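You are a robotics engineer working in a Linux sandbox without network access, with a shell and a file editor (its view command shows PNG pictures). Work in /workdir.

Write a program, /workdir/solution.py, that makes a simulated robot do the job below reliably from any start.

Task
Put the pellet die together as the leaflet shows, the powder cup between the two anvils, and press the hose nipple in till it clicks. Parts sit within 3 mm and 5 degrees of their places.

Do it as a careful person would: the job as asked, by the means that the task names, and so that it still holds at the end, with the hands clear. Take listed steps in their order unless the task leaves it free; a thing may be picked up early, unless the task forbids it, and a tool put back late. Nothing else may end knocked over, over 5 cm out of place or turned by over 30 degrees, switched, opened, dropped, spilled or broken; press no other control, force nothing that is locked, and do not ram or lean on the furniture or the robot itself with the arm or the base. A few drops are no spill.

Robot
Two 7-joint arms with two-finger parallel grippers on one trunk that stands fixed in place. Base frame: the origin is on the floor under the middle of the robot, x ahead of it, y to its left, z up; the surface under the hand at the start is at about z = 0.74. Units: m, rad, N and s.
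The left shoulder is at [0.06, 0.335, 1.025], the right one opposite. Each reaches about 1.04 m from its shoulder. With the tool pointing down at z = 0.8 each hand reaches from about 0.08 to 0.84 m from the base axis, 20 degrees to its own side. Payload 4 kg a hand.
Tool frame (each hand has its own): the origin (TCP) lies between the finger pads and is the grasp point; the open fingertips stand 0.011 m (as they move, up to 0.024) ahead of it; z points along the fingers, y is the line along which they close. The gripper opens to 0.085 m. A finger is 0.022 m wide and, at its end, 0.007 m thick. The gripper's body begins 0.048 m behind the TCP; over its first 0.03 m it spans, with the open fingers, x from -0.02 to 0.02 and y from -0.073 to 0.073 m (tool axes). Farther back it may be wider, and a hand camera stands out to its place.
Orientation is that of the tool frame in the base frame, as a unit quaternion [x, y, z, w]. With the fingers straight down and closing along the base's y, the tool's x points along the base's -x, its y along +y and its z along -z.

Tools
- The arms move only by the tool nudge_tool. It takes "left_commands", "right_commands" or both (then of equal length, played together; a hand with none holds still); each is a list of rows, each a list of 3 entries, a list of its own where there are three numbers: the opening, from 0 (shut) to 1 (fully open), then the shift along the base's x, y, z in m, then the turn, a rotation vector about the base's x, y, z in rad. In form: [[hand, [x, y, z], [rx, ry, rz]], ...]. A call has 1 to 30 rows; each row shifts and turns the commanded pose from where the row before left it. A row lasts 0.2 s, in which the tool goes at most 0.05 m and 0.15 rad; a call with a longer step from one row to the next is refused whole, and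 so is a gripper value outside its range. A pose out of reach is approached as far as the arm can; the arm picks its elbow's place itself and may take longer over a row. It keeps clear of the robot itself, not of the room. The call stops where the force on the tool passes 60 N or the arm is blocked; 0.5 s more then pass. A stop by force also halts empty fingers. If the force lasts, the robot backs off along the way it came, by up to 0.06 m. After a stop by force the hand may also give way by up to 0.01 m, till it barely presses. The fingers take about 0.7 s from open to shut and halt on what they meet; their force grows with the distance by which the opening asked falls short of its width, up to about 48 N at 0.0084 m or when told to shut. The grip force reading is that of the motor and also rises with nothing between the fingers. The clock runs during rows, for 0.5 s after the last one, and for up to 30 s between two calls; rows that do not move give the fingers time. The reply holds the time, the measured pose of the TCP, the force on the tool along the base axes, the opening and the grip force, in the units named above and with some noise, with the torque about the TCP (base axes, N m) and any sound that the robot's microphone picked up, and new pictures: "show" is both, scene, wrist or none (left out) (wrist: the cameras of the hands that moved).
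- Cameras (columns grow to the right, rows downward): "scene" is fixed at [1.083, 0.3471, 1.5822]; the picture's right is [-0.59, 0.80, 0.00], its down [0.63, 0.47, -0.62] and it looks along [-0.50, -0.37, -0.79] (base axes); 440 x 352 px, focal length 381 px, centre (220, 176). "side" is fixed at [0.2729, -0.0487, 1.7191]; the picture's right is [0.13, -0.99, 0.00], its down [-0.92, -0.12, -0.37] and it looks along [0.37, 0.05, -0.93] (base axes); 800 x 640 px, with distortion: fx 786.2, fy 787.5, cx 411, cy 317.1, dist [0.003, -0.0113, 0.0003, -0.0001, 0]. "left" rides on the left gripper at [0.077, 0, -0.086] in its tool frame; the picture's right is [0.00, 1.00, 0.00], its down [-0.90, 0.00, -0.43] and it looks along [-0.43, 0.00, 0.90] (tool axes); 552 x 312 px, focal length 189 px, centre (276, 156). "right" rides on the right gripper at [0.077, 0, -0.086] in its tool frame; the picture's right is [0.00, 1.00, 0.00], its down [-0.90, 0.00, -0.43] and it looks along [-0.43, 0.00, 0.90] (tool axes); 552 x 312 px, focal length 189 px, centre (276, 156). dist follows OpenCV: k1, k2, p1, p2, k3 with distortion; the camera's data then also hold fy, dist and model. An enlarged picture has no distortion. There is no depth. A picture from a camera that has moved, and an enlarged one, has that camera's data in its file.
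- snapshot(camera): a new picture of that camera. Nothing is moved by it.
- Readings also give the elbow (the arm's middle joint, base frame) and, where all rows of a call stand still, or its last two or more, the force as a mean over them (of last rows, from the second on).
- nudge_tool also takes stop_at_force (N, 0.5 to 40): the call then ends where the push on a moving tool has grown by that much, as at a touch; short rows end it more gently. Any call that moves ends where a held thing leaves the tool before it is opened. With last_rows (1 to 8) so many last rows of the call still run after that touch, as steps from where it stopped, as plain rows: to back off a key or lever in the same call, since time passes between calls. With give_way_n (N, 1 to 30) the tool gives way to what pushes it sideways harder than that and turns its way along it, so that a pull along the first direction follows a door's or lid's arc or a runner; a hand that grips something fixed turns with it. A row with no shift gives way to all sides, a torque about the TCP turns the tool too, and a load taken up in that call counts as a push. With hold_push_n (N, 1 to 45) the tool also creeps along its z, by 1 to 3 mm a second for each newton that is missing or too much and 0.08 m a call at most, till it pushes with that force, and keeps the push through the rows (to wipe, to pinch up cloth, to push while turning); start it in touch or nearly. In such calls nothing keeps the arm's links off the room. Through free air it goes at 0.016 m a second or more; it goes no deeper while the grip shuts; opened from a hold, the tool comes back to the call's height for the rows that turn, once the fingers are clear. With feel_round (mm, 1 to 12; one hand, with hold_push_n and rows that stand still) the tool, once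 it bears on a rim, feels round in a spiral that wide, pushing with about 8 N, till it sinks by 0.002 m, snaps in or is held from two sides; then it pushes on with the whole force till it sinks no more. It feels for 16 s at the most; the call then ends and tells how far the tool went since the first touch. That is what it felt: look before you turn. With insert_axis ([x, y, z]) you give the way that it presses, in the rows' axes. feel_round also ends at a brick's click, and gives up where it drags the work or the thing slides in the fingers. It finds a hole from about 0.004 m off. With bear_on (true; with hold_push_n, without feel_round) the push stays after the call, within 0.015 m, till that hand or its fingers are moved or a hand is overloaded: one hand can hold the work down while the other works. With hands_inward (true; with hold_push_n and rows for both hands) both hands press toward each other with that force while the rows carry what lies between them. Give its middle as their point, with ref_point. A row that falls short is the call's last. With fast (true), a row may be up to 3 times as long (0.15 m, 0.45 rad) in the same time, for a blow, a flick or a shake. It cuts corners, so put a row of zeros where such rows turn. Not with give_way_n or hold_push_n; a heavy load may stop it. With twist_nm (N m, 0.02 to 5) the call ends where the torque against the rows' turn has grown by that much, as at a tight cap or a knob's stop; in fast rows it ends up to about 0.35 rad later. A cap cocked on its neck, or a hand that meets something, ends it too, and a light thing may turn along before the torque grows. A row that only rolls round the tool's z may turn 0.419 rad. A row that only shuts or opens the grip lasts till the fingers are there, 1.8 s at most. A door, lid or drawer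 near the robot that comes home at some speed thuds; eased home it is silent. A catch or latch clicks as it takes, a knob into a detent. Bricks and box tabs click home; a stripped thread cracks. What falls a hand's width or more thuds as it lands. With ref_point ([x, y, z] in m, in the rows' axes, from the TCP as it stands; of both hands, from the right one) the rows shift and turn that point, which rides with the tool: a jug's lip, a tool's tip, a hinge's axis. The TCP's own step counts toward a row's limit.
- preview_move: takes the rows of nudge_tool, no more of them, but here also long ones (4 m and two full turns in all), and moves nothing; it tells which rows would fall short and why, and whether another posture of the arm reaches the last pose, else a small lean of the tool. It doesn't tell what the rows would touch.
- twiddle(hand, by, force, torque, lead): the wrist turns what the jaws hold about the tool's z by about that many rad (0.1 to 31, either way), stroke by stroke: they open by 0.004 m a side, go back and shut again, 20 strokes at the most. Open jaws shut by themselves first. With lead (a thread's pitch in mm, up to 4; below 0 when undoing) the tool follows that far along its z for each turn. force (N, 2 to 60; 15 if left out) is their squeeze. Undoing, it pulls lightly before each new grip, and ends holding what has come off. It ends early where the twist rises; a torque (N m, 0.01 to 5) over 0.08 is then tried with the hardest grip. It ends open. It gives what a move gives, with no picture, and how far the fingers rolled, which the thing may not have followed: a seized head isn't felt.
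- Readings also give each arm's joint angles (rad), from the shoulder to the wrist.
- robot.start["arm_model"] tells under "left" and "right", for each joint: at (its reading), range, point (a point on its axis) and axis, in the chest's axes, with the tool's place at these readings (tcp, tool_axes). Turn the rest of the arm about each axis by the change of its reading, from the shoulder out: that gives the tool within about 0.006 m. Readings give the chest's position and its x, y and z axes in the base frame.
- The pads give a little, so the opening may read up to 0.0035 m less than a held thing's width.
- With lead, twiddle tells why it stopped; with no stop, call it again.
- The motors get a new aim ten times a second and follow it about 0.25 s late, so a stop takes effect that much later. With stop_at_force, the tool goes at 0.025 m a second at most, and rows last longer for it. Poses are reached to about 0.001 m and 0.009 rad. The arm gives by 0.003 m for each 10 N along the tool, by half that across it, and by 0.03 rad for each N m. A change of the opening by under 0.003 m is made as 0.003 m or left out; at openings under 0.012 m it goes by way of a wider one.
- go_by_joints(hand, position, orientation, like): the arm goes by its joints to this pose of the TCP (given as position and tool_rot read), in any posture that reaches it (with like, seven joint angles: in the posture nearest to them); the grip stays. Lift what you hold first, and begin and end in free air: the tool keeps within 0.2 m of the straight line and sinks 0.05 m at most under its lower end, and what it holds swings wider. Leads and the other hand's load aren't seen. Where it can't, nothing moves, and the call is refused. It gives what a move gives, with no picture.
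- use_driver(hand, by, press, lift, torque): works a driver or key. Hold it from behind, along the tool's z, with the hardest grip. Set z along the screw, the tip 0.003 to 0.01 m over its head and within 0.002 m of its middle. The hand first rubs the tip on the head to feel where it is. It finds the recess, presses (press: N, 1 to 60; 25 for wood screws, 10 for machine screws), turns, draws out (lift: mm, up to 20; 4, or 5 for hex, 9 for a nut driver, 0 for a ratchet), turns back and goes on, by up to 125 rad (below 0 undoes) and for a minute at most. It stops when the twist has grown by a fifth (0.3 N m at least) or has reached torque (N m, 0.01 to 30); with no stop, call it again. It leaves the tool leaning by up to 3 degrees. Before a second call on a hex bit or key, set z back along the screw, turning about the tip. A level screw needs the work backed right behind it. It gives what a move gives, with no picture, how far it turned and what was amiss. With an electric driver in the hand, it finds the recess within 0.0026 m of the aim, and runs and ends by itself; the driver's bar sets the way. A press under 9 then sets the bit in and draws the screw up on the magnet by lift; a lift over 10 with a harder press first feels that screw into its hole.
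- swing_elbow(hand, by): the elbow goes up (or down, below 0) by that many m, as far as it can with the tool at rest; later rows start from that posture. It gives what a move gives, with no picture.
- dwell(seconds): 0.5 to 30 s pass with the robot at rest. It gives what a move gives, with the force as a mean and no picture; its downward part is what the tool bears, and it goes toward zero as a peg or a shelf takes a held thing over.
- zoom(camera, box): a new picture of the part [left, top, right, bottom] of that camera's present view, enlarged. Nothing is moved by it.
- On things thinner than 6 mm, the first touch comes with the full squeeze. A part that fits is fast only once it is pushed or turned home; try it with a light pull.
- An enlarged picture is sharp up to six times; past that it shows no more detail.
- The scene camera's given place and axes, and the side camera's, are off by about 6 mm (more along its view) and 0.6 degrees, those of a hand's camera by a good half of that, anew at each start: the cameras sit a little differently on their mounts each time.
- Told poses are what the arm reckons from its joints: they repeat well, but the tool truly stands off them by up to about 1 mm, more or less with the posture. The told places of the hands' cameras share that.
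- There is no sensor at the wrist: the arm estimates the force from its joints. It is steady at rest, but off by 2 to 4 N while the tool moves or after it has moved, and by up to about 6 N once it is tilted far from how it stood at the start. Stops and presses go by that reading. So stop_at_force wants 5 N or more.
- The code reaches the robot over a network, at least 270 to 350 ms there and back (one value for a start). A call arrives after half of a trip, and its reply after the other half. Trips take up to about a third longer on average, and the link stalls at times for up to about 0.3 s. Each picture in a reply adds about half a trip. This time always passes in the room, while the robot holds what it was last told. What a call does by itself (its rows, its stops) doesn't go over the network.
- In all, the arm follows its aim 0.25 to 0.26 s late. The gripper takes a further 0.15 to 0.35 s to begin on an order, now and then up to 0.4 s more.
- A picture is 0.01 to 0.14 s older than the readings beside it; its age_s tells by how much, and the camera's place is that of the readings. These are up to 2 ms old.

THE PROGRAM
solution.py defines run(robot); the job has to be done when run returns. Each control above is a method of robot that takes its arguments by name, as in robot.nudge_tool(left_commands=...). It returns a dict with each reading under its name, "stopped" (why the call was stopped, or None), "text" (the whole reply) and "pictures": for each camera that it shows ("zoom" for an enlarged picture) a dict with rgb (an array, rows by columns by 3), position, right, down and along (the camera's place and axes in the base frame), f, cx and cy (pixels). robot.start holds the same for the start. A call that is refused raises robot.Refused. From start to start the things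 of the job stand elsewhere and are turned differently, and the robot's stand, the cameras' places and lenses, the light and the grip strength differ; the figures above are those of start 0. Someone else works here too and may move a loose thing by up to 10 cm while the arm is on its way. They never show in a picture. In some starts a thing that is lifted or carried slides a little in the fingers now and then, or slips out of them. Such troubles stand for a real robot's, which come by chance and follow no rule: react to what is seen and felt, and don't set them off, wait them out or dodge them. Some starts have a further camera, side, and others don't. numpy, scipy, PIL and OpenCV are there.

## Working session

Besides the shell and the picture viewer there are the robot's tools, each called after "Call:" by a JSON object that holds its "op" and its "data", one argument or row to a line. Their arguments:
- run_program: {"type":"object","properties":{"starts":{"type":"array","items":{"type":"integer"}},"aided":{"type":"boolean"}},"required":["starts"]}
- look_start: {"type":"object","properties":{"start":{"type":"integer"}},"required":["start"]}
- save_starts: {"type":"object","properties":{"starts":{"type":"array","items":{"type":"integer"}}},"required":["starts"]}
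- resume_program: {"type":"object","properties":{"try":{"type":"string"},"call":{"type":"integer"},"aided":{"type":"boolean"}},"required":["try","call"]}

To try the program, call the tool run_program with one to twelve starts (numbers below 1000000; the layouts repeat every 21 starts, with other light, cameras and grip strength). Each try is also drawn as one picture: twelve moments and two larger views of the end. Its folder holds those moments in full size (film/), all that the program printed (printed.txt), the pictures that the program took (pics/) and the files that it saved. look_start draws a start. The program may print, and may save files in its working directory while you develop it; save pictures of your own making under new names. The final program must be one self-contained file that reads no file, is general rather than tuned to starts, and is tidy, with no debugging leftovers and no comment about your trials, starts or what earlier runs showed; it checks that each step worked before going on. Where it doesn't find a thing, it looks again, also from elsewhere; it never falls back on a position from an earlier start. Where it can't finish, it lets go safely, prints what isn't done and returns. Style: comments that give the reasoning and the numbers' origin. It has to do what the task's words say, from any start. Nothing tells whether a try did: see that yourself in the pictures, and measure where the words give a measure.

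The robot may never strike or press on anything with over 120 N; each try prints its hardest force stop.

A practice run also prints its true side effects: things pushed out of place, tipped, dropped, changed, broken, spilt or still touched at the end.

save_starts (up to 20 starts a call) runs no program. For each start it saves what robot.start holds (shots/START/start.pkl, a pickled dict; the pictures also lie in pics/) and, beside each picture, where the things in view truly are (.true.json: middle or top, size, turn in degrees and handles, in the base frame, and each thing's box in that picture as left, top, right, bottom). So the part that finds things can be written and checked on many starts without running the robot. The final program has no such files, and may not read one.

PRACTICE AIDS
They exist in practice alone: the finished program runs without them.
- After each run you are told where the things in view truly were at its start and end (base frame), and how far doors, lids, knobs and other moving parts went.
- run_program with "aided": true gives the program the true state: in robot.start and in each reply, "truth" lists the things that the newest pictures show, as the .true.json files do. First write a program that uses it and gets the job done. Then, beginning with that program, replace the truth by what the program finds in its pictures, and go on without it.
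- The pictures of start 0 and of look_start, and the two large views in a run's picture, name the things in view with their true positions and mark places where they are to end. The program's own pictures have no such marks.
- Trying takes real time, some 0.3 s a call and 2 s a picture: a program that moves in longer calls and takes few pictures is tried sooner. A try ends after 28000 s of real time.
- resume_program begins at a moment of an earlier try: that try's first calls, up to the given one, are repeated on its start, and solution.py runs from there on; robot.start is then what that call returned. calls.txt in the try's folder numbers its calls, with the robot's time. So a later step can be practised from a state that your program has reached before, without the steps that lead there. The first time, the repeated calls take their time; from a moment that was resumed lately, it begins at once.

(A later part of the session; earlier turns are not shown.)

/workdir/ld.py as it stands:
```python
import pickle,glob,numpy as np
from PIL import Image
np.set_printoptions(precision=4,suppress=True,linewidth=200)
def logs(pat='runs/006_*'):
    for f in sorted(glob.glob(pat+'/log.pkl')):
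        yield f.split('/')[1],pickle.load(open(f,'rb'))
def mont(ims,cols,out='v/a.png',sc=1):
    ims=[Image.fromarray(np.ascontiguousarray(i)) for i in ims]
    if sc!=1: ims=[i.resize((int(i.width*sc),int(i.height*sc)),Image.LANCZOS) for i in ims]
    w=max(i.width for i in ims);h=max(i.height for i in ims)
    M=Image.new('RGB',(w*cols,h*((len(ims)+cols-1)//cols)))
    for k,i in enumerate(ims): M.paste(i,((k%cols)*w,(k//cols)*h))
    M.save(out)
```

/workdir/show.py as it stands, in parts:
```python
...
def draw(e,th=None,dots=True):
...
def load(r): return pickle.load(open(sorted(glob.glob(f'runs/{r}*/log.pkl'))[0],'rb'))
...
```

Call:
{"op": "run_program", "data": {
  "starts": [85,86,87,88,89,90,91,92,93,94,95,96],
  "aided": true
}}

```text
start 85: the program ran to its end; ended at 359 s after 229 calls; force stops 0; side effects: none; picture: runs/028_start85/film.png
truly, at the start (base frame, m): die base middle [0.71, -0.08, 0.758], turned -101.0 degrees; base seal middle [0.7, 0.171, 0.756], turned -77.0 degrees; die sleeve middle [0.827, 0.033, 0.769], turned -129.0 degrees; sealing collar middle [0.771, 0.322, 0.745], turned -11.0 degrees; die anvil middle [0.684, -0.262, 0.753], turned -87.0 degrees; die anvil middle [0.748, -0.336, 0.753], turned -87.0 degrees; garnet powder cup middle [0.681, -0.34, 0.752], turned -87.0 degrees; die plunger middle [0.831, -0.132, 0.765], turned -79.0 degrees; hose nipple middle [0.744, -0.261, 0.77], turned -87.0 degrees; anvil board middle [0.741, -0.301, 0.75], turned -87.0 degrees
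truly, at the end (base frame, m): die base middle [0.71, -0.08, 0.758], turned -101.0 degrees; base seal middle [0.711, -0.08, 0.764], turned -107.0 degrees; die sleeve middle [0.711, -0.08, 0.796], turned -140.0 degrees; sealing collar middle [0.712, -0.079, 0.83], turned -41.0 degrees; die anvil middle [0.711, -0.08, 0.809], turned -67.0 degrees; die anvil middle [0.711, -0.079, 0.783], turned -74.0 degrees; garnet powder cup middle [0.711, -0.08, 0.796], turned -72.0 degrees; die plunger middle [0.711, -0.08, 0.841], turned -72.0 degrees; hose nipple middle [0.701, -0.129, 0.773], turned -77.0 degrees; anvil board middle [0.741, -0.301, 0.75], turned -87.0 degrees; sleeve board middle [0.745, 0.216, 0.747], turned -78.0 degrees

start 86: the program ran to its end; ended at 341 s after 212 calls; force stops 0; side effects: none; picture: runs/028_start86/film.png
truly, at the start (base frame, m): die base middle [0.727, 0.058, 0.758], turned -81.0 degrees; base seal middle [0.709, 0.309, 0.756], turned -93.0 degrees; die sleeve middle [0.691, 0.189, 0.769], turned 179.0 degrees; sealing collar middle [0.618, 0.22, 0.745], turned -90.0 degrees; die anvil middle [0.727, -0.101, 0.753], turned 60.0 degrees; die anvil middle [0.77, -0.188, 0.753], turned -91.0 degrees; garnet powder cup middle [0.703, -0.187, 0.752], turned -91.0 degrees; die plunger middle [0.556, -0.034, 0.765], turned -121.0 degrees; hose nipple middle [0.771, -0.113, 0.77], turned -91.0 degrees; anvil board middle [0.765, -0.153, 0.75], turned -91.0 degrees; sleeve board middle [0.763, 0.338, 0.747], turned -93.0 degrees
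truly, at the end (base frame, m): die base middle [0.727, 0.058, 0.758], turned -81.0 degrees; base seal middle [0.728, 0.058, 0.764], turned -126.0 degrees; die sleeve middle [0.727, 0.058, 0.796], turned 169.0 degrees; sealing collar middle [0.726, 0.058, 0.83], turned -100.0 degrees; die anvil middle [0.727, 0.058, 0.783], turned 63.0 degrees; die anvil middle [0.726, 0.058, 0.809], turned -79.0 degrees; garnet powder cup middle [0.727, 0.058, 0.796], turned -81.0 degrees; die plunger middle [0.727, 0.058, 0.841], turned -107.0 degrees; hose nipple middle [0.735, 0.009, 0.773], turned -83.0 degrees; sleeve board middle [0.76, 0.337, 0.747], turned -93.0 degrees; anvil board middle [0.765, -0.153, 0.75], turned -91.0 degrees

start 87: the program ran to its end; ended at 433 s after 268 calls; force stops 0; side effects: none; picture: runs/028_start87/film.png
truly, at the start (base frame, m): die base middle [0.713, 0.034, 0.758], turned -67.0 degrees; base seal middle [0.652, 0.225, 0.756], turned -84.0 degrees; die sleeve middle [0.619, 0.434, 0.769], turned 176.0 degrees; sealing collar middle [0.793, 0.237, 0.751], turned -135.0 degrees; die anvil middle [0.655, -0.158, 0.753], turned -90.0 degrees; die anvil middle [0.715, -0.235, 0.753], turned -90.0 degrees; garnet powder cup middle [0.66, -0.226, 0.752], turned -54.0 degrees; die plunger middle [0.593, -0.032, 0.765], turned 129.0 degrees; hose nipple middle [0.715, -0.16, 0.77], turned -90.0 degrees; sleeve board middle [0.701, 0.262, 0.747], turned -84.0 degrees; anvil board middle [0.71, -0.2, 0.75], turned -90.0 degrees
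truly, at the end (base frame, m): die base middle [0.713, 0.034, 0.758], turned -67.0 degrees; base seal middle [0.713, 0.034, 0.764], turned -102.0 degrees; die sleeve middle [0.712, 0.034, 0.796], turned 144.0 degrees; sealing collar middle [0.712, 0.033, 0.83], turned -153.0 degrees; die anvil middle [0.712, 0.034, 0.783], turned -80.0 degrees; die anvil middle [0.713, 0.034, 0.809], turned -46.0 degrees; garnet powder cup middle [0.712, 0.034, 0.796], turned -37.0 degrees; die plunger middle [0.712, 0.034, 0.841], turned 138.0 degrees; hose nipple middle [0.732, -0.012, 0.773], turned -106.0 degrees; sleeve board middle [0.701, 0.262, 0.747], turned -84.0 degrees; anvil board middle [0.71, -0.198, 0.75], turned -90.0 degrees
Trying again: the hose nipple has slipped out of the fingers.
Trying again: the hose nipple has slipped out of the fingers.
Trying again: the die anvil has slipped out of the fingers.
  lies [('anvil', [0.712, 0.034, 0.783], 0), ('anvil', [0.715, -0.228, 0.753], 0)]

start 88: the program ran to its end; ended at 302 s after 202 calls; force stops 0; side effects: none; picture: runs/028_start88/film.png
truly, at the start (base frame, m): die base middle [0.696, 0.068, 0.758], turned -105.0 degrees; base seal middle [0.709, 0.34, 0.756], turned -99.0 degrees; die sleeve middle [0.665, 0.216, 0.769], turned 144.0 degrees; sealing collar middle [0.686, 0.417, 0.751], turned 104.0 degrees; die anvil middle [0.705, -0.108, 0.753], turned -90.0 degrees; die anvil middle [0.765, -0.185, 0.753], turned -90.0 degrees; garnet powder cup middle [0.679, -0.179, 0.752], turned 103.0 degrees; die plunger middle [0.811, 0.048, 0.765], turned 121.0 degrees; hose nipple middle [0.765, -0.11, 0.77], turned -90.0 degrees; anvil board middle [0.76, -0.15, 0.75],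 turned -90.0 degrees
truly, at the end (base frame, m): die base middle [0.696, 0.068, 0.758], turned -105.0 degrees; base seal middle [0.696, 0.068, 0.764], turned -130.0 degrees; die sleeve middle [0.696, 0.069, 0.796], turned 132.0 degrees; sealing collar middle [0.697, 0.069, 0.83], turned 74.0 degrees; die anvil middle [0.696, 0.069, 0.783], turned -74.0 degrees; die anvil middle [0.696, 0.068, 0.809], turned -75.0 degrees; garnet powder cup middle [0.696, 0.068, 0.796], turned 124.0 degrees; die plunger middle [0.696, 0.069, 0.841], turned 120.0 degrees; hose nipple middle [0.683, 0.02, 0.773], turned -78.0 degrees; sleeve board middle [0.766, 0.363, 0.747], turned -99.0 degrees; anvil board middle [0.76, -0.15, 0.75], turned -90.0 degrees

start 89: the program ran to its end; ended at 28 s after 14 calls; force stops 0; side effects: none; picture: runs/028_start89/film.png
truly, at the start (base frame, m): die base middle [0.712, -0.081, 0.758], turned -78.0 degrees; base seal middle [0.659, 0.191, 0.756], turned -92.0 degrees; die sleeve middle [0.774, 0.311, 0.773], turned 141.0 degrees; sealing collar middle [0.588, 0.213, 0.748], turned 164.0 degrees; die anvil middle [0.646, -0.272, 0.753], turned -77.0 degrees; die anvil middle [0.722, -0.333, 0.753], turned -77.0 degrees; garnet powder cup middle [0.642, -0.343, 0.752], turned 19.0 degrees; die plunger middle [0.529, -0.227, 0.765], turned 83.0 degrees; hose nipple middle [0.705, -0.26, 0.77], turned -77.0 degrees; sleeve board middle [0.713, 0.221, 0.747], turned -92.0 degrees; anvil board middle [0.71, -0.3, 0.75], turned -77.0 degrees
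truly, at the end (base frame, m): die base middle [0.712, -0.081, 0.758], turned -78.0 degrees; base seal middle [0.659, 0.191, 0.756], turned -92.0 degrees; die sleeve middle [0.774, 0.311, 0.773], turned 141.0 degrees; sealing collar middle [0.588, 0.213, 0.748], turned 164.0 degrees; die anvil middle [0.646, -0.272, 0.753], turned -77.0 degrees; die anvil middle [0.722, -0.333, 0.753], turned -77.0 degrees; garnet powder cup middle [0.642, -0.343, 0.752], turned 19.0 degrees; die plunger middle [0.529, -0.227, 0.765], turned 83.0 degrees; hose nipple middle [0.705, -0.26, 0.77], turned -77.0 degrees; sleeve board middle [0.713, 0.221, 0.747], turned -92.0 degrees; anvil board middle [0.71, -0.3, 0.75], turned -77.0 degrees
Trying again: the die base is not to be seen.
 ~~~~~~~~~~~~~~~~~~~~~~~~~~~~~~~~~~~~~~~~~~~~~~~~~~~~~~~~~~~~~^~~~~~~~~~~~~~~~~~
TypeError: unsupported operand type(s) for +: 'NoneType' and 'float'

start 90: the program ran to its end; ended at 475 s after 289 calls; force stops 0; side effects: none; picture: runs/028_start90/film.png
truly, at the start (base frame, m): die base middle [0.722, 0.028, 0.758], turned -110.0 degrees; base seal middle [0.644, 0.27, 0.756], turned -95.0 degrees; die sleeve middle [0.576, 0.141, 0.769], turned 165.0 degrees; sealing collar middle [0.808, 0.309, 0.751], turned -139.0 degrees; die anvil middle [0.653, -0.139, 0.753], turned -111.0 degrees; die anvil middle [0.681, -0.233, 0.753], turned -111.0 degrees; garnet powder cup middle [0.619, -0.209, 0.752], turned -111.0 degrees; die plunger middle [0.67, 0.167, 0.765], turned -34.0 degrees; hose nipple middle [0.709, -0.163, 0.77], turned -111.0 degrees; anvil board middle [0.689, -0.198, 0.75], turned -111.0 degrees
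truly, at the end (base frame, m): die base middle [0.722, 0.028, 0.758], turned -110.0 degrees; base seal middle [0.723, 0.027, 0.764], turned -129.0 degrees; die sleeve middle [0.722, 0.027, 0.796], turned 169.0 degrees; sealing collar middle [0.722, 0.026, 0.83], turned -161.0 degrees; die anvil middle [0.722, 0.027, 0.783], turned -98.0 degrees; die anvil middle [0.722, 0.027, 0.809], turned -98.0 degrees; garnet powder cup middle [0.722, 0.027, 0.796], turned -98.0 degrees; die plunger middle [0.722, 0.027, 0.841], turned 139.0 degrees; hose nipple middle [0.705, -0.019, 0.773], turned -101.0 degrees; sleeve board middle [0.697, 0.296, 0.747], turned -95.0 degrees; anvil board middle [0.689, -0.198, 0.75], turned -111.0 degrees
Trying again: the die sleeve has slipped out of the fingers.
  lies [('sleeve', [0.638, 0.09, 0.769], 0)]
Trying again: the die plunger has slipped out of the fingers.
  lies [('plunger', [0.63, 0.129, 0.756], 90)]

start 91: the program ran to its end; ended at 583 s after 362 calls; force stops 0; side effects: none; picture: runs/028_start91/film.png
truly, at the start (base frame, m): die base middle [0.679, 0.026, 0.758], turned -106.0 degrees; base seal middle [0.614, 0.281, 0.756], turned -99.0 degrees; die sleeve middle [0.797, 0.15, 0.769], turned -65.0 degrees; sealing collar middle [0.789, 0.39, 0.745], turned 142.0 degrees; die anvil middle [0.651, -0.171, 0.753], turned 59.0 degrees; die anvil middle [0.715, -0.235, 0.753], turned -90.0 degrees; garnet powder cup middle [0.648, -0.235, 0.752], turned -90.0 degrees; die plunger middle [0.527, -0.193, 0.765], turned -160.0 degrees; hose nipple middle [0.715, -0.16, 0.77], turned -90.0 degrees; anvil board middle [0.71, -0.2, 0.75], turned -90.0 degrees; sleeve board middle [0.671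, 0.304, 0.747], turned -99.0 degrees
truly, at the end (base frame, m): die base middle [0.679, 0.026, 0.758], turned -106.0 degrees; base seal middle [0.679, 0.026, 0.764], turned -130.0 degrees; die sleeve middle [0.679, 0.026, 0.796], turned -80.0 degrees; sealing collar middle [0.68, 0.026, 0.83], turned 110.0 degrees; die anvil middle [0.679, 0.027, 0.783], turned 69.0 degrees; die anvil middle [0.679, 0.026, 0.809], turned -69.0 degrees; garnet powder cup middle [0.679, 0.026, 0.796], turned -70.0 degrees; die plunger middle [0.68, 0.026, 0.841], turned 33.0 degrees; hose nipple middle [0.665, -0.022, 0.773], turned -79.0 degrees; sleeve board middle [0.673, 0.307, 0.747], turned -98.0 degrees; anvil board middle [0.71, -0.2, 0.75], turned -90.0 degrees
Trying again: the die sleeve has slipped out of the fingers.
  lies [('sleeve', [0.797, 0.152, 0.769], 0)]
Trying again: the die sleeve has slipped out of the fingers.
  lies [('sleeve', [0.809, 0.142, 0.769], 0)]
Trying again: the die plunger has slipped out of the fingers.
  lies [('plunger', [0.62, -0.065, 0.756], 90)]
Trying again: the die plunger is no longer where it was.
  lies [('plunger', [0.544, -0.09, 0.756], 90)]

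start 92: the program ran to its end; ended at 337 s after 220 calls; force stops 0; side effects: none; picture: runs/028_start92/film.png
truly, at the start (base frame, m): die base middle [0.655, -0.011, 0.758], turned -61.0 degrees; base seal middle [0.674, 0.196, 0.756], turned -96.0 degrees; die sleeve middle [0.538, 0.119, 0.769], turned 159.0 degrees; sealing collar middle [0.787, 0.369, 0.745], turned -87.0 degrees; die anvil middle [0.639, -0.191, 0.753], turned -152.0 degrees; die anvil middle [0.7, -0.287, 0.753], turned -95.0 degrees; garnet powder cup middle [0.633, -0.282, 0.752], turned -95.0 degrees; die plunger middle [0.779, -0.025, 0.765], turned -60.0 degrees; hose nipple middle [0.706, -0.212, 0.77], turned -95.0 degrees; anvil board middle [0.698, -0.252, 0.75], turned -95.0 degrees; sleeve board middle [0.729, 0.223, 0.747], turned -96.0 degrees
truly, at the end (base frame, m): die base middle [0.655, -0.011, 0.758], turned -61.0 degrees; base seal middle [0.655, -0.01, 0.764], turned -134.0 degrees; die sleeve middle [0.655, -0.011, 0.796], turned 153.0 degrees; sealing collar middle [0.654, -0.01, 0.83], turned -120.0 degrees; die anvil middle [0.655, -0.011, 0.809], turned -131.0 degrees; die anvil middle [0.655, -0.011, 0.783], turned -70.0 degrees; garnet powder cup middle [0.655, -0.011, 0.796], turned -71.0 degrees; die plunger middle [0.655, -0.011, 0.841], turned -55.0 degrees; hose nipple middle [0.68, -0.054, 0.773], turned -81.0 degrees; anvil board middle [0.698, -0.252, 0.75], turned -95.0 degrees; sleeve board middle [0.728, 0.223, 0.747], turned -96.0 degrees

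start 93: the program ran to its end; ended at 595 s after 375 calls; force stops 0; side effects: none; picture: runs/028_start93/film.png
truly, at the start (base frame, m): die base middle [0.685, 0.053, 0.758], turned -93.0 degrees; base seal middle [0.648, 0.254, 0.756], turned -91.0 degrees; die sleeve middle [0.778, 0.234, 0.775], turned -133.0 degrees; sealing collar middle [0.616, 0.43, 0.745], turned 13.0 degrees; die anvil middle [0.644, -0.154, 0.753], turned 92.0 degrees; die anvil middle [0.697, -0.236, 0.753], turned -84.0 degrees; garnet powder cup middle [0.631, -0.243, 0.752], turned -84.0 degrees; die plunger middle [0.784, -0.246, 0.771], turned -100.0 degrees; hose nipple middle [0.689, -0.161, 0.77], turned -84.0 degrees; sleeve board middle [0.701, 0.285, 0.747], turned -91.0 degrees; anvil board middle [0.689, -0.201, 0.75], turned -84.0 degrees
truly, at the end (base frame, m): die base middle [0.685, 0.053, 0.758], turned -93.0 degrees; base seal middle [0.685, 0.053, 0.764], turned -122.0 degrees; die sleeve middle [0.685, 0.053, 0.796], turned -148.0 degrees; sealing collar middle [0.686, 0.053, 0.83], turned -13.0 degrees; die anvil middle [0.685, 0.053, 0.809], turned 106.0 degrees; die anvil middle [0.685, 0.053, 0.783], turned -55.0 degrees; garnet powder cup middle [0.685, 0.053, 0.796], turned -61.0 degrees; die plunger middle [0.685, 0.053, 0.841], turned -74.0 degrees; hose nipple middle [0.682, 0.003, 0.773], turned -71.0 degrees; sleeve board middle [0.7, 0.285, 0.747], turned -91.0 degrees; anvil board middle [0.689, -0.201, 0.75], turned -84.0 degrees
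Trying again: the die anvil has slipped out of the fingers.
  lies [('anvil', [0.645, -0.153, 0.753], 0), ('anvil', [0.697, -0.236, 0.753], 0)]
Trying again: the die plunger has slipped out of the fingers.
  lies [('plunger', [0.774, -0.203, 0.762], 90)]
Trying again: the die plunger has slipped out of the fingers.
  lies [('plunger', [0.469, -0.003, 0.756], 90)]

start 94: the program ran to its end; ended at 326 s after 210 calls; force stops 0; side effects: none; picture: runs/028_start94/film.png
truly, at the start (base frame, m): die base middle [0.694, 0.143, 0.758], turned -88.0 degrees; base seal middle [0.632, 0.377, 0.756], turned -88.0 degrees; die sleeve middle [0.797, 0.102, 0.769], turned 41.0 degrees; sealing collar middle [0.556, 0.239, 0.745], turned -87.0 degrees; die anvil middle [0.655, -0.058, 0.753], turned -90.0 degrees; die anvil middle [0.715, -0.135, 0.753], turned -90.0 degrees; garnet powder cup middle [0.648, -0.135, 0.752], turned -90.0 degrees; die plunger middle [0.577, -0.255, 0.765], turned 145.0 degrees; hose nipple middle [0.715, -0.06, 0.77], turned -90.0 degrees; anvil board middle [0.71, -0.1, 0.75], turned -90.0 degrees; sleeve board middle [0.683, 0.411, 0.747], turned -88.0 degrees
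truly, at the end (base frame, m): die base middle [0.694, 0.143, 0.758], turned -88.0 degrees; base seal middle [0.694, 0.143, 0.764], turned -122.0 degrees; die sleeve middle [0.694, 0.143, 0.796], turned 41.0 degrees; sealing collar middle [0.693, 0.144, 0.83], turned -92.0 degrees; die anvil middle [0.693, 0.143, 0.783], turned -68.0 degrees; die anvil middle [0.694, 0.143, 0.809], turned -71.0 degrees; garnet powder cup middle [0.694, 0.143, 0.796], turned -72.0 degrees; die plunger middle [0.693, 0.143, 0.841], turned 177.0 degrees; hose nipple middle [0.696, 0.093, 0.773], turned -80.0 degrees; sleeve board middle [0.682, 0.41, 0.747], turned -89.0 degrees; anvil board middle [0.71, -0.1, 0.75], turned -90.0 degrees

start 95: the program ran to its end; ended at 465 s after 273 calls; force stops 0; side effects: none; picture: runs/028_start95/film.png
truly, at the start (base frame, m): die base middle [0.696, -0.016, 0.758], turned -68.0 degrees; base seal middle [0.618, 0.162, 0.756], turned -96.0 degrees; die sleeve middle [0.67, 0.333, 0.769], turned 34.0 degrees; sealing collar middle [0.898, 0.23, 0.745], turned 21.0 degrees; die anvil middle [0.645, -0.257, 0.753], turned -96.0 degrees; die anvil middle [0.697, -0.339, 0.753], turned -96.0 degrees; garnet powder cup middle [0.63, -0.332, 0.752], turned -96.0 degrees; die plunger middle [0.722, -0.169, 0.765], turned 14.0 degrees; hose nipple middle [0.704, -0.265, 0.77], turned -96.0 degrees; sleeve board middle [0.673, 0.188, 0.747], turned -96.0 degrees; anvil board middle [0.695, -0.304, 0.75], turned -96.0 degrees
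truly, at the end (base frame, m): die base middle [0.696, -0.016, 0.758], turned -68.0 degrees; base seal middle [0.619, 0.18, 0.748], turned -123.0 degrees; die sleeve middle [0.67, 0.333, 0.769], turned 34.0 degrees; sealing collar middle [0.898, 0.23, 0.745], turned 21.0 degrees; die anvil middle [0.645, -0.257, 0.753], turned -96.0 degrees; die anvil middle [0.697, -0.339, 0.753], turned -96.0 degrees; garnet powder cup middle [0.63, -0.332, 0.752], turned -96.0 degrees; die plunger middle [0.722, -0.169, 0.765], turned 14.0 degrees; hose nipple middle [0.715, -0.062, 0.773], turned -80.0 degrees; anvil board middle [0.695, -0.304, 0.75], turned -96.0 degrees; sleeve board middle [0.673, 0.191, 0.747], turned -97.0 degrees
Trying again: the base seal has slipped out of the fingers.
  lies [('seal', [0.617, 0.175, 0.753], 11)]
Trying again: the fingers met something beside the base seal.
  lies [('seal', [0.617, 0.175, 0.753], 11)]
Trying again: the base seal has slipped out of the fingers.
  lies [('seal', [0.619, 0.18, 0.748], 0)]
Trying again: the fingers met something beside the base seal.
  lies [('seal', [0.619, 0.18, 0.748], 0)]
Trying again: the base seal is no longer where it was.
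  lies [('seal', [0.619, 0.18, 0.748], 0)]
Trying again: the base seal is no longer where it was.
Trying again: the base seal is no longer where it was.
Trying again: the base seal is no longer where it was.
Trying again: the base seal is no longer where it was.
  lies [('seal', [0.619, 0.18, 0.748], 0)]
Trying again: the base seal is no longer where it was.
Not finished: the base seal could not be fitted. Still to be fitted: base seal, die sleeve, die anvil, powder cup, die anvil, die plunger, sealing collar.

start 96: the program ran to its end; ended at 395 s after 254 calls; force stops 0; side effects: none; picture: runs/028_start96/film.png
truly, at the start (base frame, m): die base middle [0.686, 0.066, 0.758], turned -98.0 degrees; base seal middle [0.661, 0.314, 0.756], turned -100.0 degrees; die sleeve middle [0.557, 0.181, 0.769], turned 107.0 degrees; sealing collar middle [0.75, 0.372, 0.751], turned 30.0 degrees; die anvil middle [0.647, -0.1, 0.753], turned -70.0 degrees; die anvil middle [0.699, -0.189, 0.753], turned -90.0 degrees; garnet powder cup middle [0.649, -0.183, 0.752], turned 83.0 degrees; die plunger middle [0.892, -0.19, 0.765], turned 107.0 degrees; hose nipple middle [0.699, -0.114, 0.77], turned -90.0 degrees; sleeve board middle [0.718, 0.336, 0.747], turned -100.0 degrees; anvil board middle [0.694, -0.154, 0.75], turned -90.0 degrees
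truly, at the end (base frame, m): die base middle [0.686, 0.066, 0.758], turned -98.0 degrees; base seal middle [0.687, 0.066, 0.764], turned -128.0 degrees; die sleeve middle [0.686, 0.066, 0.796], turned 100.0 degrees; sealing collar middle [0.687, 0.067, 0.83], turned 4.0 degrees; die anvil middle [0.686, 0.066, 0.809], turned -56.0 degrees; die anvil middle [0.686, 0.066, 0.783], turned -80.0 degrees; garnet powder cup middle [0.686, 0.066, 0.796], turned 119.0 degrees; die plunger middle [0.686, 0.066, 0.841], turned 130.0 degrees; hose nipple middle [0.679, 0.016, 0.773], turned -78.0 degrees; sleeve board middle [0.717, 0.335, 0.747], turned -100.0 degrees; anvil board middle [0.694, -0.154, 0.75], turned -90.0 degrees
Trying again: the die anvil has slipped out of the fingers.
  lies [('anvil', [0.64, -0.102, 0.753], 0), ('anvil', [0.699, -0.189, 0.753], 0)]
Trying again: the powder cup has slipped out of the fingers.
  lies [('cup', [0.64, -0.014, 0.746], 0)]
Trying again: the powder cup is no longer where it was.
  lies [('cup', [0.545, -0.021, 0.746], 0)]
```

```bash
cd /workdir && ./lg 028_start89 | head -24 | cut -c1-170; echo; ./lg 028_start95 | sed -n '/PLAN base seal/,$p' | grep "ANY.*seal at .0.6\|PLAN\|aim_at\|>> T\|saf\|search seal\|inspect" | head -60 | cut -c1-170; python - <<'E'
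from show import *
L=load('028_start89')
mont([draw(e) for e in L],3,'v/a.png',0.9)
E
```

```text
#1 t9.4 go_by l n1 ask0.0 {'hand': 'left'} [0.5957 0.2501 1.0598] F [1.9 -0.1 2.0] o 0.0853 g 0.1 
#3 t16.5 go_by r n1 ask0.0 {'hand': 'right'} [0.5956 -0.1997 1.0599] F [-1.1 -1.8 -0.4] o 0.0853 g 0.1 
#5 t18.0 l n1 ask85.0  [0.5957 0.25 1.0597] F [2.0 0.0 2.1] o 0.0853 g 0.0 
#7 t20.5 l n6 ask85.0  [0.5964 0.0795 1.06] F [3.3 -0.9 0.9] o 0.0853 g 0.0 
#9 t22.7 l n4 ask85.0  [0.5079 0.0195 1.0334] F [1.2 -0.7 0.4] o 0.0853 g 0.0 
#11 MEAS search port NO sup 0.23 top [0.649  0.1771 0.7809] d [-6.8 -7.4 18.9] lean 16.5 
#12 t26.5 l n7 ask85.0  [0.5958 0.1806 1.059] F [1.3 -1.6 3.2] o 0.0853 g 0.0 
#14 MEAS search port NO sup 0.28 top [0.6535 0.1863 0.7657] d [-5.  -4.6  3.7] lean 8.0 
>> Trying again: the die base is not to be seen.
Traceback (most recent call last):
File "solution.py" line 1184 in run
  try: _run(P)
       ~~~~^^^
File "solution.py" line 1079 in run
  job.fit(step)
  ~~~~~~~^^^^^^
File "solution.py" line 1048 in fit
  if attempt and self.confirm(step):
                 ~~~~~~~~~~~~^^^^^^
File "solution.py" line 1028 in confirm
  kind seat = step.kind self.seat(step)
                          ~~~~~~~~~^^^^^^
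File "solution.py" line 704 in seat
  return Thing(place.kind (self.port if place.kind in (PORT NIPPLE) else self.centre) + place.level * UP UP)

PLAN base seal left [-17.  16.]
#68 MEAS aim_at seal ok sup 0.78 top [0.6183 0.1615 0.7581] d [ 0.3 -0.8  0.7] lean 0.4 err [ 0.3 -0.5 -0.4] tt 0
#70 MEAS aim_at seal ok sup 0.83 top [0.6182 0.1616 0.7585] d [-0.1  0.1  0.4] lean 0.0 err [ 0.2 -0.4 -0. ] tt 0
#71 t111.0 l n5 ask24.5 {'saf': 8} [0.6201 0.1827 0.7795] F [2.5 -0.2 0.6] o 0.0245 g 0.1 
>> Trying again: the base seal has slipped out of the fingers.
#77 MEAS inspect seal NO sup 0.08 top [ 0.6888 -0.0176  0.7602] d [-7.  -2.1 -6.7] lean 14.9 err [  71.2 -192.6    4.7] tt 11
#79 MEAS inspect seal NO sup 0.18 top [ 0.6839 -0.0193  0.7878] d [-11.9  -3.8  13. ] lean 15.1 err [  66.6 -193.7   32.4] tt 11
#82 MEAS search seal ok sup 0.90 top [0.616  0.1747 0.7537] d [-0.3 -0.3  2.7] lean 10.4 err [-0.5 -0.2 -1.8] tt 11
PLAN base seal left [-16.  16.]
#84 MEAS aim_at seal ok sup 0.89 top [0.6166 0.1742 0.755 ] d [ 0.6 -0.5  1.3] lean 11.0 err [ 0.  -0.8 -0.5] tt 11
#86 MEAS aim_at seal ok sup 0.83 top [0.6161 0.1744 0.7553] d [-0.5  0.2  0.3] lean 10.7 err [-0.5 -0.5 -0.2] tt 11
#87 t132.8 l n5 ask24.5 {'saf': 8} [0.6136 0.1938 0.7803] F [0.0 1.5 4.8] o 0.0252 g 0.3 
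>> Trying again: the fingers met something beside the base seal.
#90 MEAS inspect seal NO sup 0.07 top [ 0.6986 -0.0211  0.7703] d [ 2.8 -5.6  3.4] lean 0.3 err [  81.6 -196.1   14.8] tt 11
#92 MEAS inspect seal NO sup 0.18 top [ 0.6847 -0.0218  0.786 ] d [-11.1  -6.3  11.1] lean 17.5 err [  67.3 -196.1   30.6] tt 11
#95 MEAS search seal ok sup 0.91 top [0.6163 0.175  0.7536] d [-0.9 -1.1  2.6] lean 10.3 err [-0.3  0.1 -1.9] tt 11
PLAN base seal right [42. 16.]
#98 MEAS aim_at seal ok sup 0.81 top [0.616  0.175  0.7549] d [-0.3  0.   1.3] lean 11.1 err [-0.6  0.1 -0.6] tt 11
#100 MEAS aim_at seal ok sup 0.83 top [0.6161 0.1746 0.755 ] d [ 0.1 -0.4  0.1] lean 11.2 err [-0.5 -0.4 -0.5] tt 11
#101 t157.6 r n5 ask24.5 {'saf': 8} [0.5958 0.1852 0.7743] F [2.1 0.1 -0.3] o 0.0248 g 0.4 stopped in row 5 (right hand): FORCE
>> Trying again: the base seal has slipped out of the fingers.
#105 MEAS inspect seal NO sup 0.14 top [ 0.6959 -0.0213  0.7735] d [ 0.1 -5.8  6.6] lean 1.0 err [  76.9 -201.3   23. ] tt 0
#107 MEAS inspect seal NO sup 0.17 top [ 0.702  -0.0239  0.767 ] d [ 6.2 -8.4 -7.9] lean 15.2 err [  83.6 -203.8   16.6] tt 0
#111 MEAS search seal ok sup 0.84 top [0.6193 0.1799 0.7486] d [-0.9 -2.2 -2.4] lean 1.1 err [ 0.2 -0.1 -1.9] tt 0
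PLAN base seal left [ 5. 16.]
#113 MEAS aim_at seal ok sup 0.75 top [0.6193 0.1796 0.7501] d [ 0.  -0.3  1.5] lean 1.2 err [ 0.3 -0.4 -0.4] tt 0
#115 MEAS aim_at seal ok sup 0.89 top [0.6192 0.1792 0.7503] d [-0.  -0.4  0.2] lean 0.3 err [ 0.2 -0.8 -0.2] tt 0
#116 t183.5 l n5 ask24.5 {'saf': 8} [0.6135 0.1989 0.7792] F [0.8 1.7 0.5] o 0.0245 g 0.1 stopped in row 5 (left hand): FORCE
>> Trying again: the fingers met something beside the base seal.
#118 MEAS inspect seal NO sup 0.09 top [ 0.6939 -0.0187  0.7611] d [-1.9 -3.2 -5.8] lean 14.8 err [  75.1 -199.3   10.7] tt 0
#120 MEAS inspect seal NO sup 0.14 top [ 0.7056 -0.021   0.7674] d [ 9.8 -5.5 -7.4] lean 15.5 err [  86.1 -201.4   17. ] tt 0
#123 MEAS search seal ok sup 0.85 top [0.6194 0.1797 0.7485] d [-0.6 -1.3 -2.5] lean 1.1 err [ 0.4 -0.3 -2. ] tt 0
#130 MEAS search seal ok sup 0.91 top [0.6196 0.1796 0.7495] d [ 0.5 -0.9 -1.5] lean 0.3 err [ 0.6 -0.4 -1. ] tt 0
#137 MEAS search seal ok sup 0.84 top [0.6193 0.18   0.7489] d [ 0.4 -1.1 -2.1] lean 0.8 err [ 0.3 -0.  -1.6] tt 0
#138 ANY base seal at [0.6867 0.064  0.766 ] None [([0.619 0.18 0.748] 0)]
#139 ANY base seal at [0.6547 0.052  0.766 ] None [([0.619 0.18 0.748] 0)]
#140 ANY base seal at [0.6447 0.372  0.766 ] None [([0.619 0.18 0.748] 0)]
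#142 ANY base seal at [0.6167 0.168  0.766 ] sup 0.84 mid [0.6193 0.1794 0.7447] lean 16 [([0.619 0.18 0.748] 0)]
#143 ANY base seal at [0.6587 0.276  0.766 ] sup 0.58 mid [0.6355 0.2725 0.7648] lean 92 [([0.619 0.18 0.748] 0)]
#154 ANY base seal at [0.6395 0.0168 0.766 ] sup 0.57 mid [0.6617 0.0441 0.7604] lean 63 [([0.619 0.18 0.748] 0)]
PLAN base seal left [-3. 36.]
#162 MEAS aim_at seal NO sup 0.12 top [0.8717 0.0196 0.793 ] d [ 5.9 -3.8  3.2] lean 57.2 err [ 250.7 -159.7   43.6] tt 0
>> Trying again: the base seal is no longer where it was.
#165 MEAS inspect seal NO sup 0.12 top [ 0.6937 -0.0202  0.7623] d [-2.  -4.8 -4.6] lean 7.2 err [  75.1 -200.2   11.8] tt 0
#167 MEAS inspect seal NO sup 0.12 top [ 0.7028 -0.0257  0.7829] d [  7.  -10.2   8.1] lean 14.2 err [  84.1 -205.1   32.5] tt 0
#170 MEAS search seal ok sup 0.83 top [0.6192 0.1801 0.7489] d [ 0.2 -1.7 -2.1] lean 0.7 err [ 0.2  0.1 -1.6] tt 0
#177 MEAS search seal ok sup 0.93 top [0.6199 0.1794 0.7492] d [ 0.6 -1.5 -1.8] lean 0.3 err [ 0.9 -0.6 -1.3] tt 0
#184 MEAS search seal ok sup 0.86 top [0.6196 0.1799 0.7486] d [-0.1 -2.  -2.4] lean 0.9 err [ 0.6 -0.1 -1.9] tt 0
#185 ANY base seal at [0.6866 0.0637 0.766 ] None [([0.619 0.18 0.748] 0)]
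#186 ANY base seal at [0.6546 0.0517 0.766 ] None [([0.619 0.18 0.748] 0)]
#188 ANY base seal at [0.6446 0.3717 0.766 ] None [([0.619 0.18 0.748] 0)]
#189 ANY base seal at [0.6186 0.1677 0.766 ] sup 0.84 mid [0.6197 0.1797 0.7453] lean 3 [([0.619 0.18 0.748] 0)]
#190 ANY base seal at [0.6666 0.2737 0.766 ] sup 0.57 mid [0.6715 0.2679 0.7633] lean 93 [([0.619 0.18 0.748] 0)]
PLAN base seal left [-3. 32.]
#197 MEAS aim_at seal NO sup 0.07 top [0.8655 0.0321 0.799 ] d [9.9 1.  5.9] lean 53.0 err [ 244.6 -148.4   49.5] tt 0
>> Trying again: the base seal is no longer where it was.
#200 MEAS inspect seal NO sup 0.08 top [ 0.6899 -0.0202  0.7582] d [-5.9 -4.7 -8.7] lean 16.5 err [  70.2 -200.2    7.8] tt 0
#202 MEAS inspect seal NO sup 0.11 top [ 0.6899 -0.0256  0.7739] d [ -5.9 -10.1  -0.9] lean 0.5 err [  70.9 -205.6   23.4] tt 0
PLAN base seal left [-2. 40.]
#204 MEAS aim_at seal NO sup 0.66 top [0.8905 0.0347 0.7566] d [  3.9   4.5 -18.4] lean 89.4 err [ 269.1 -145.2    8.5] tt 0
```

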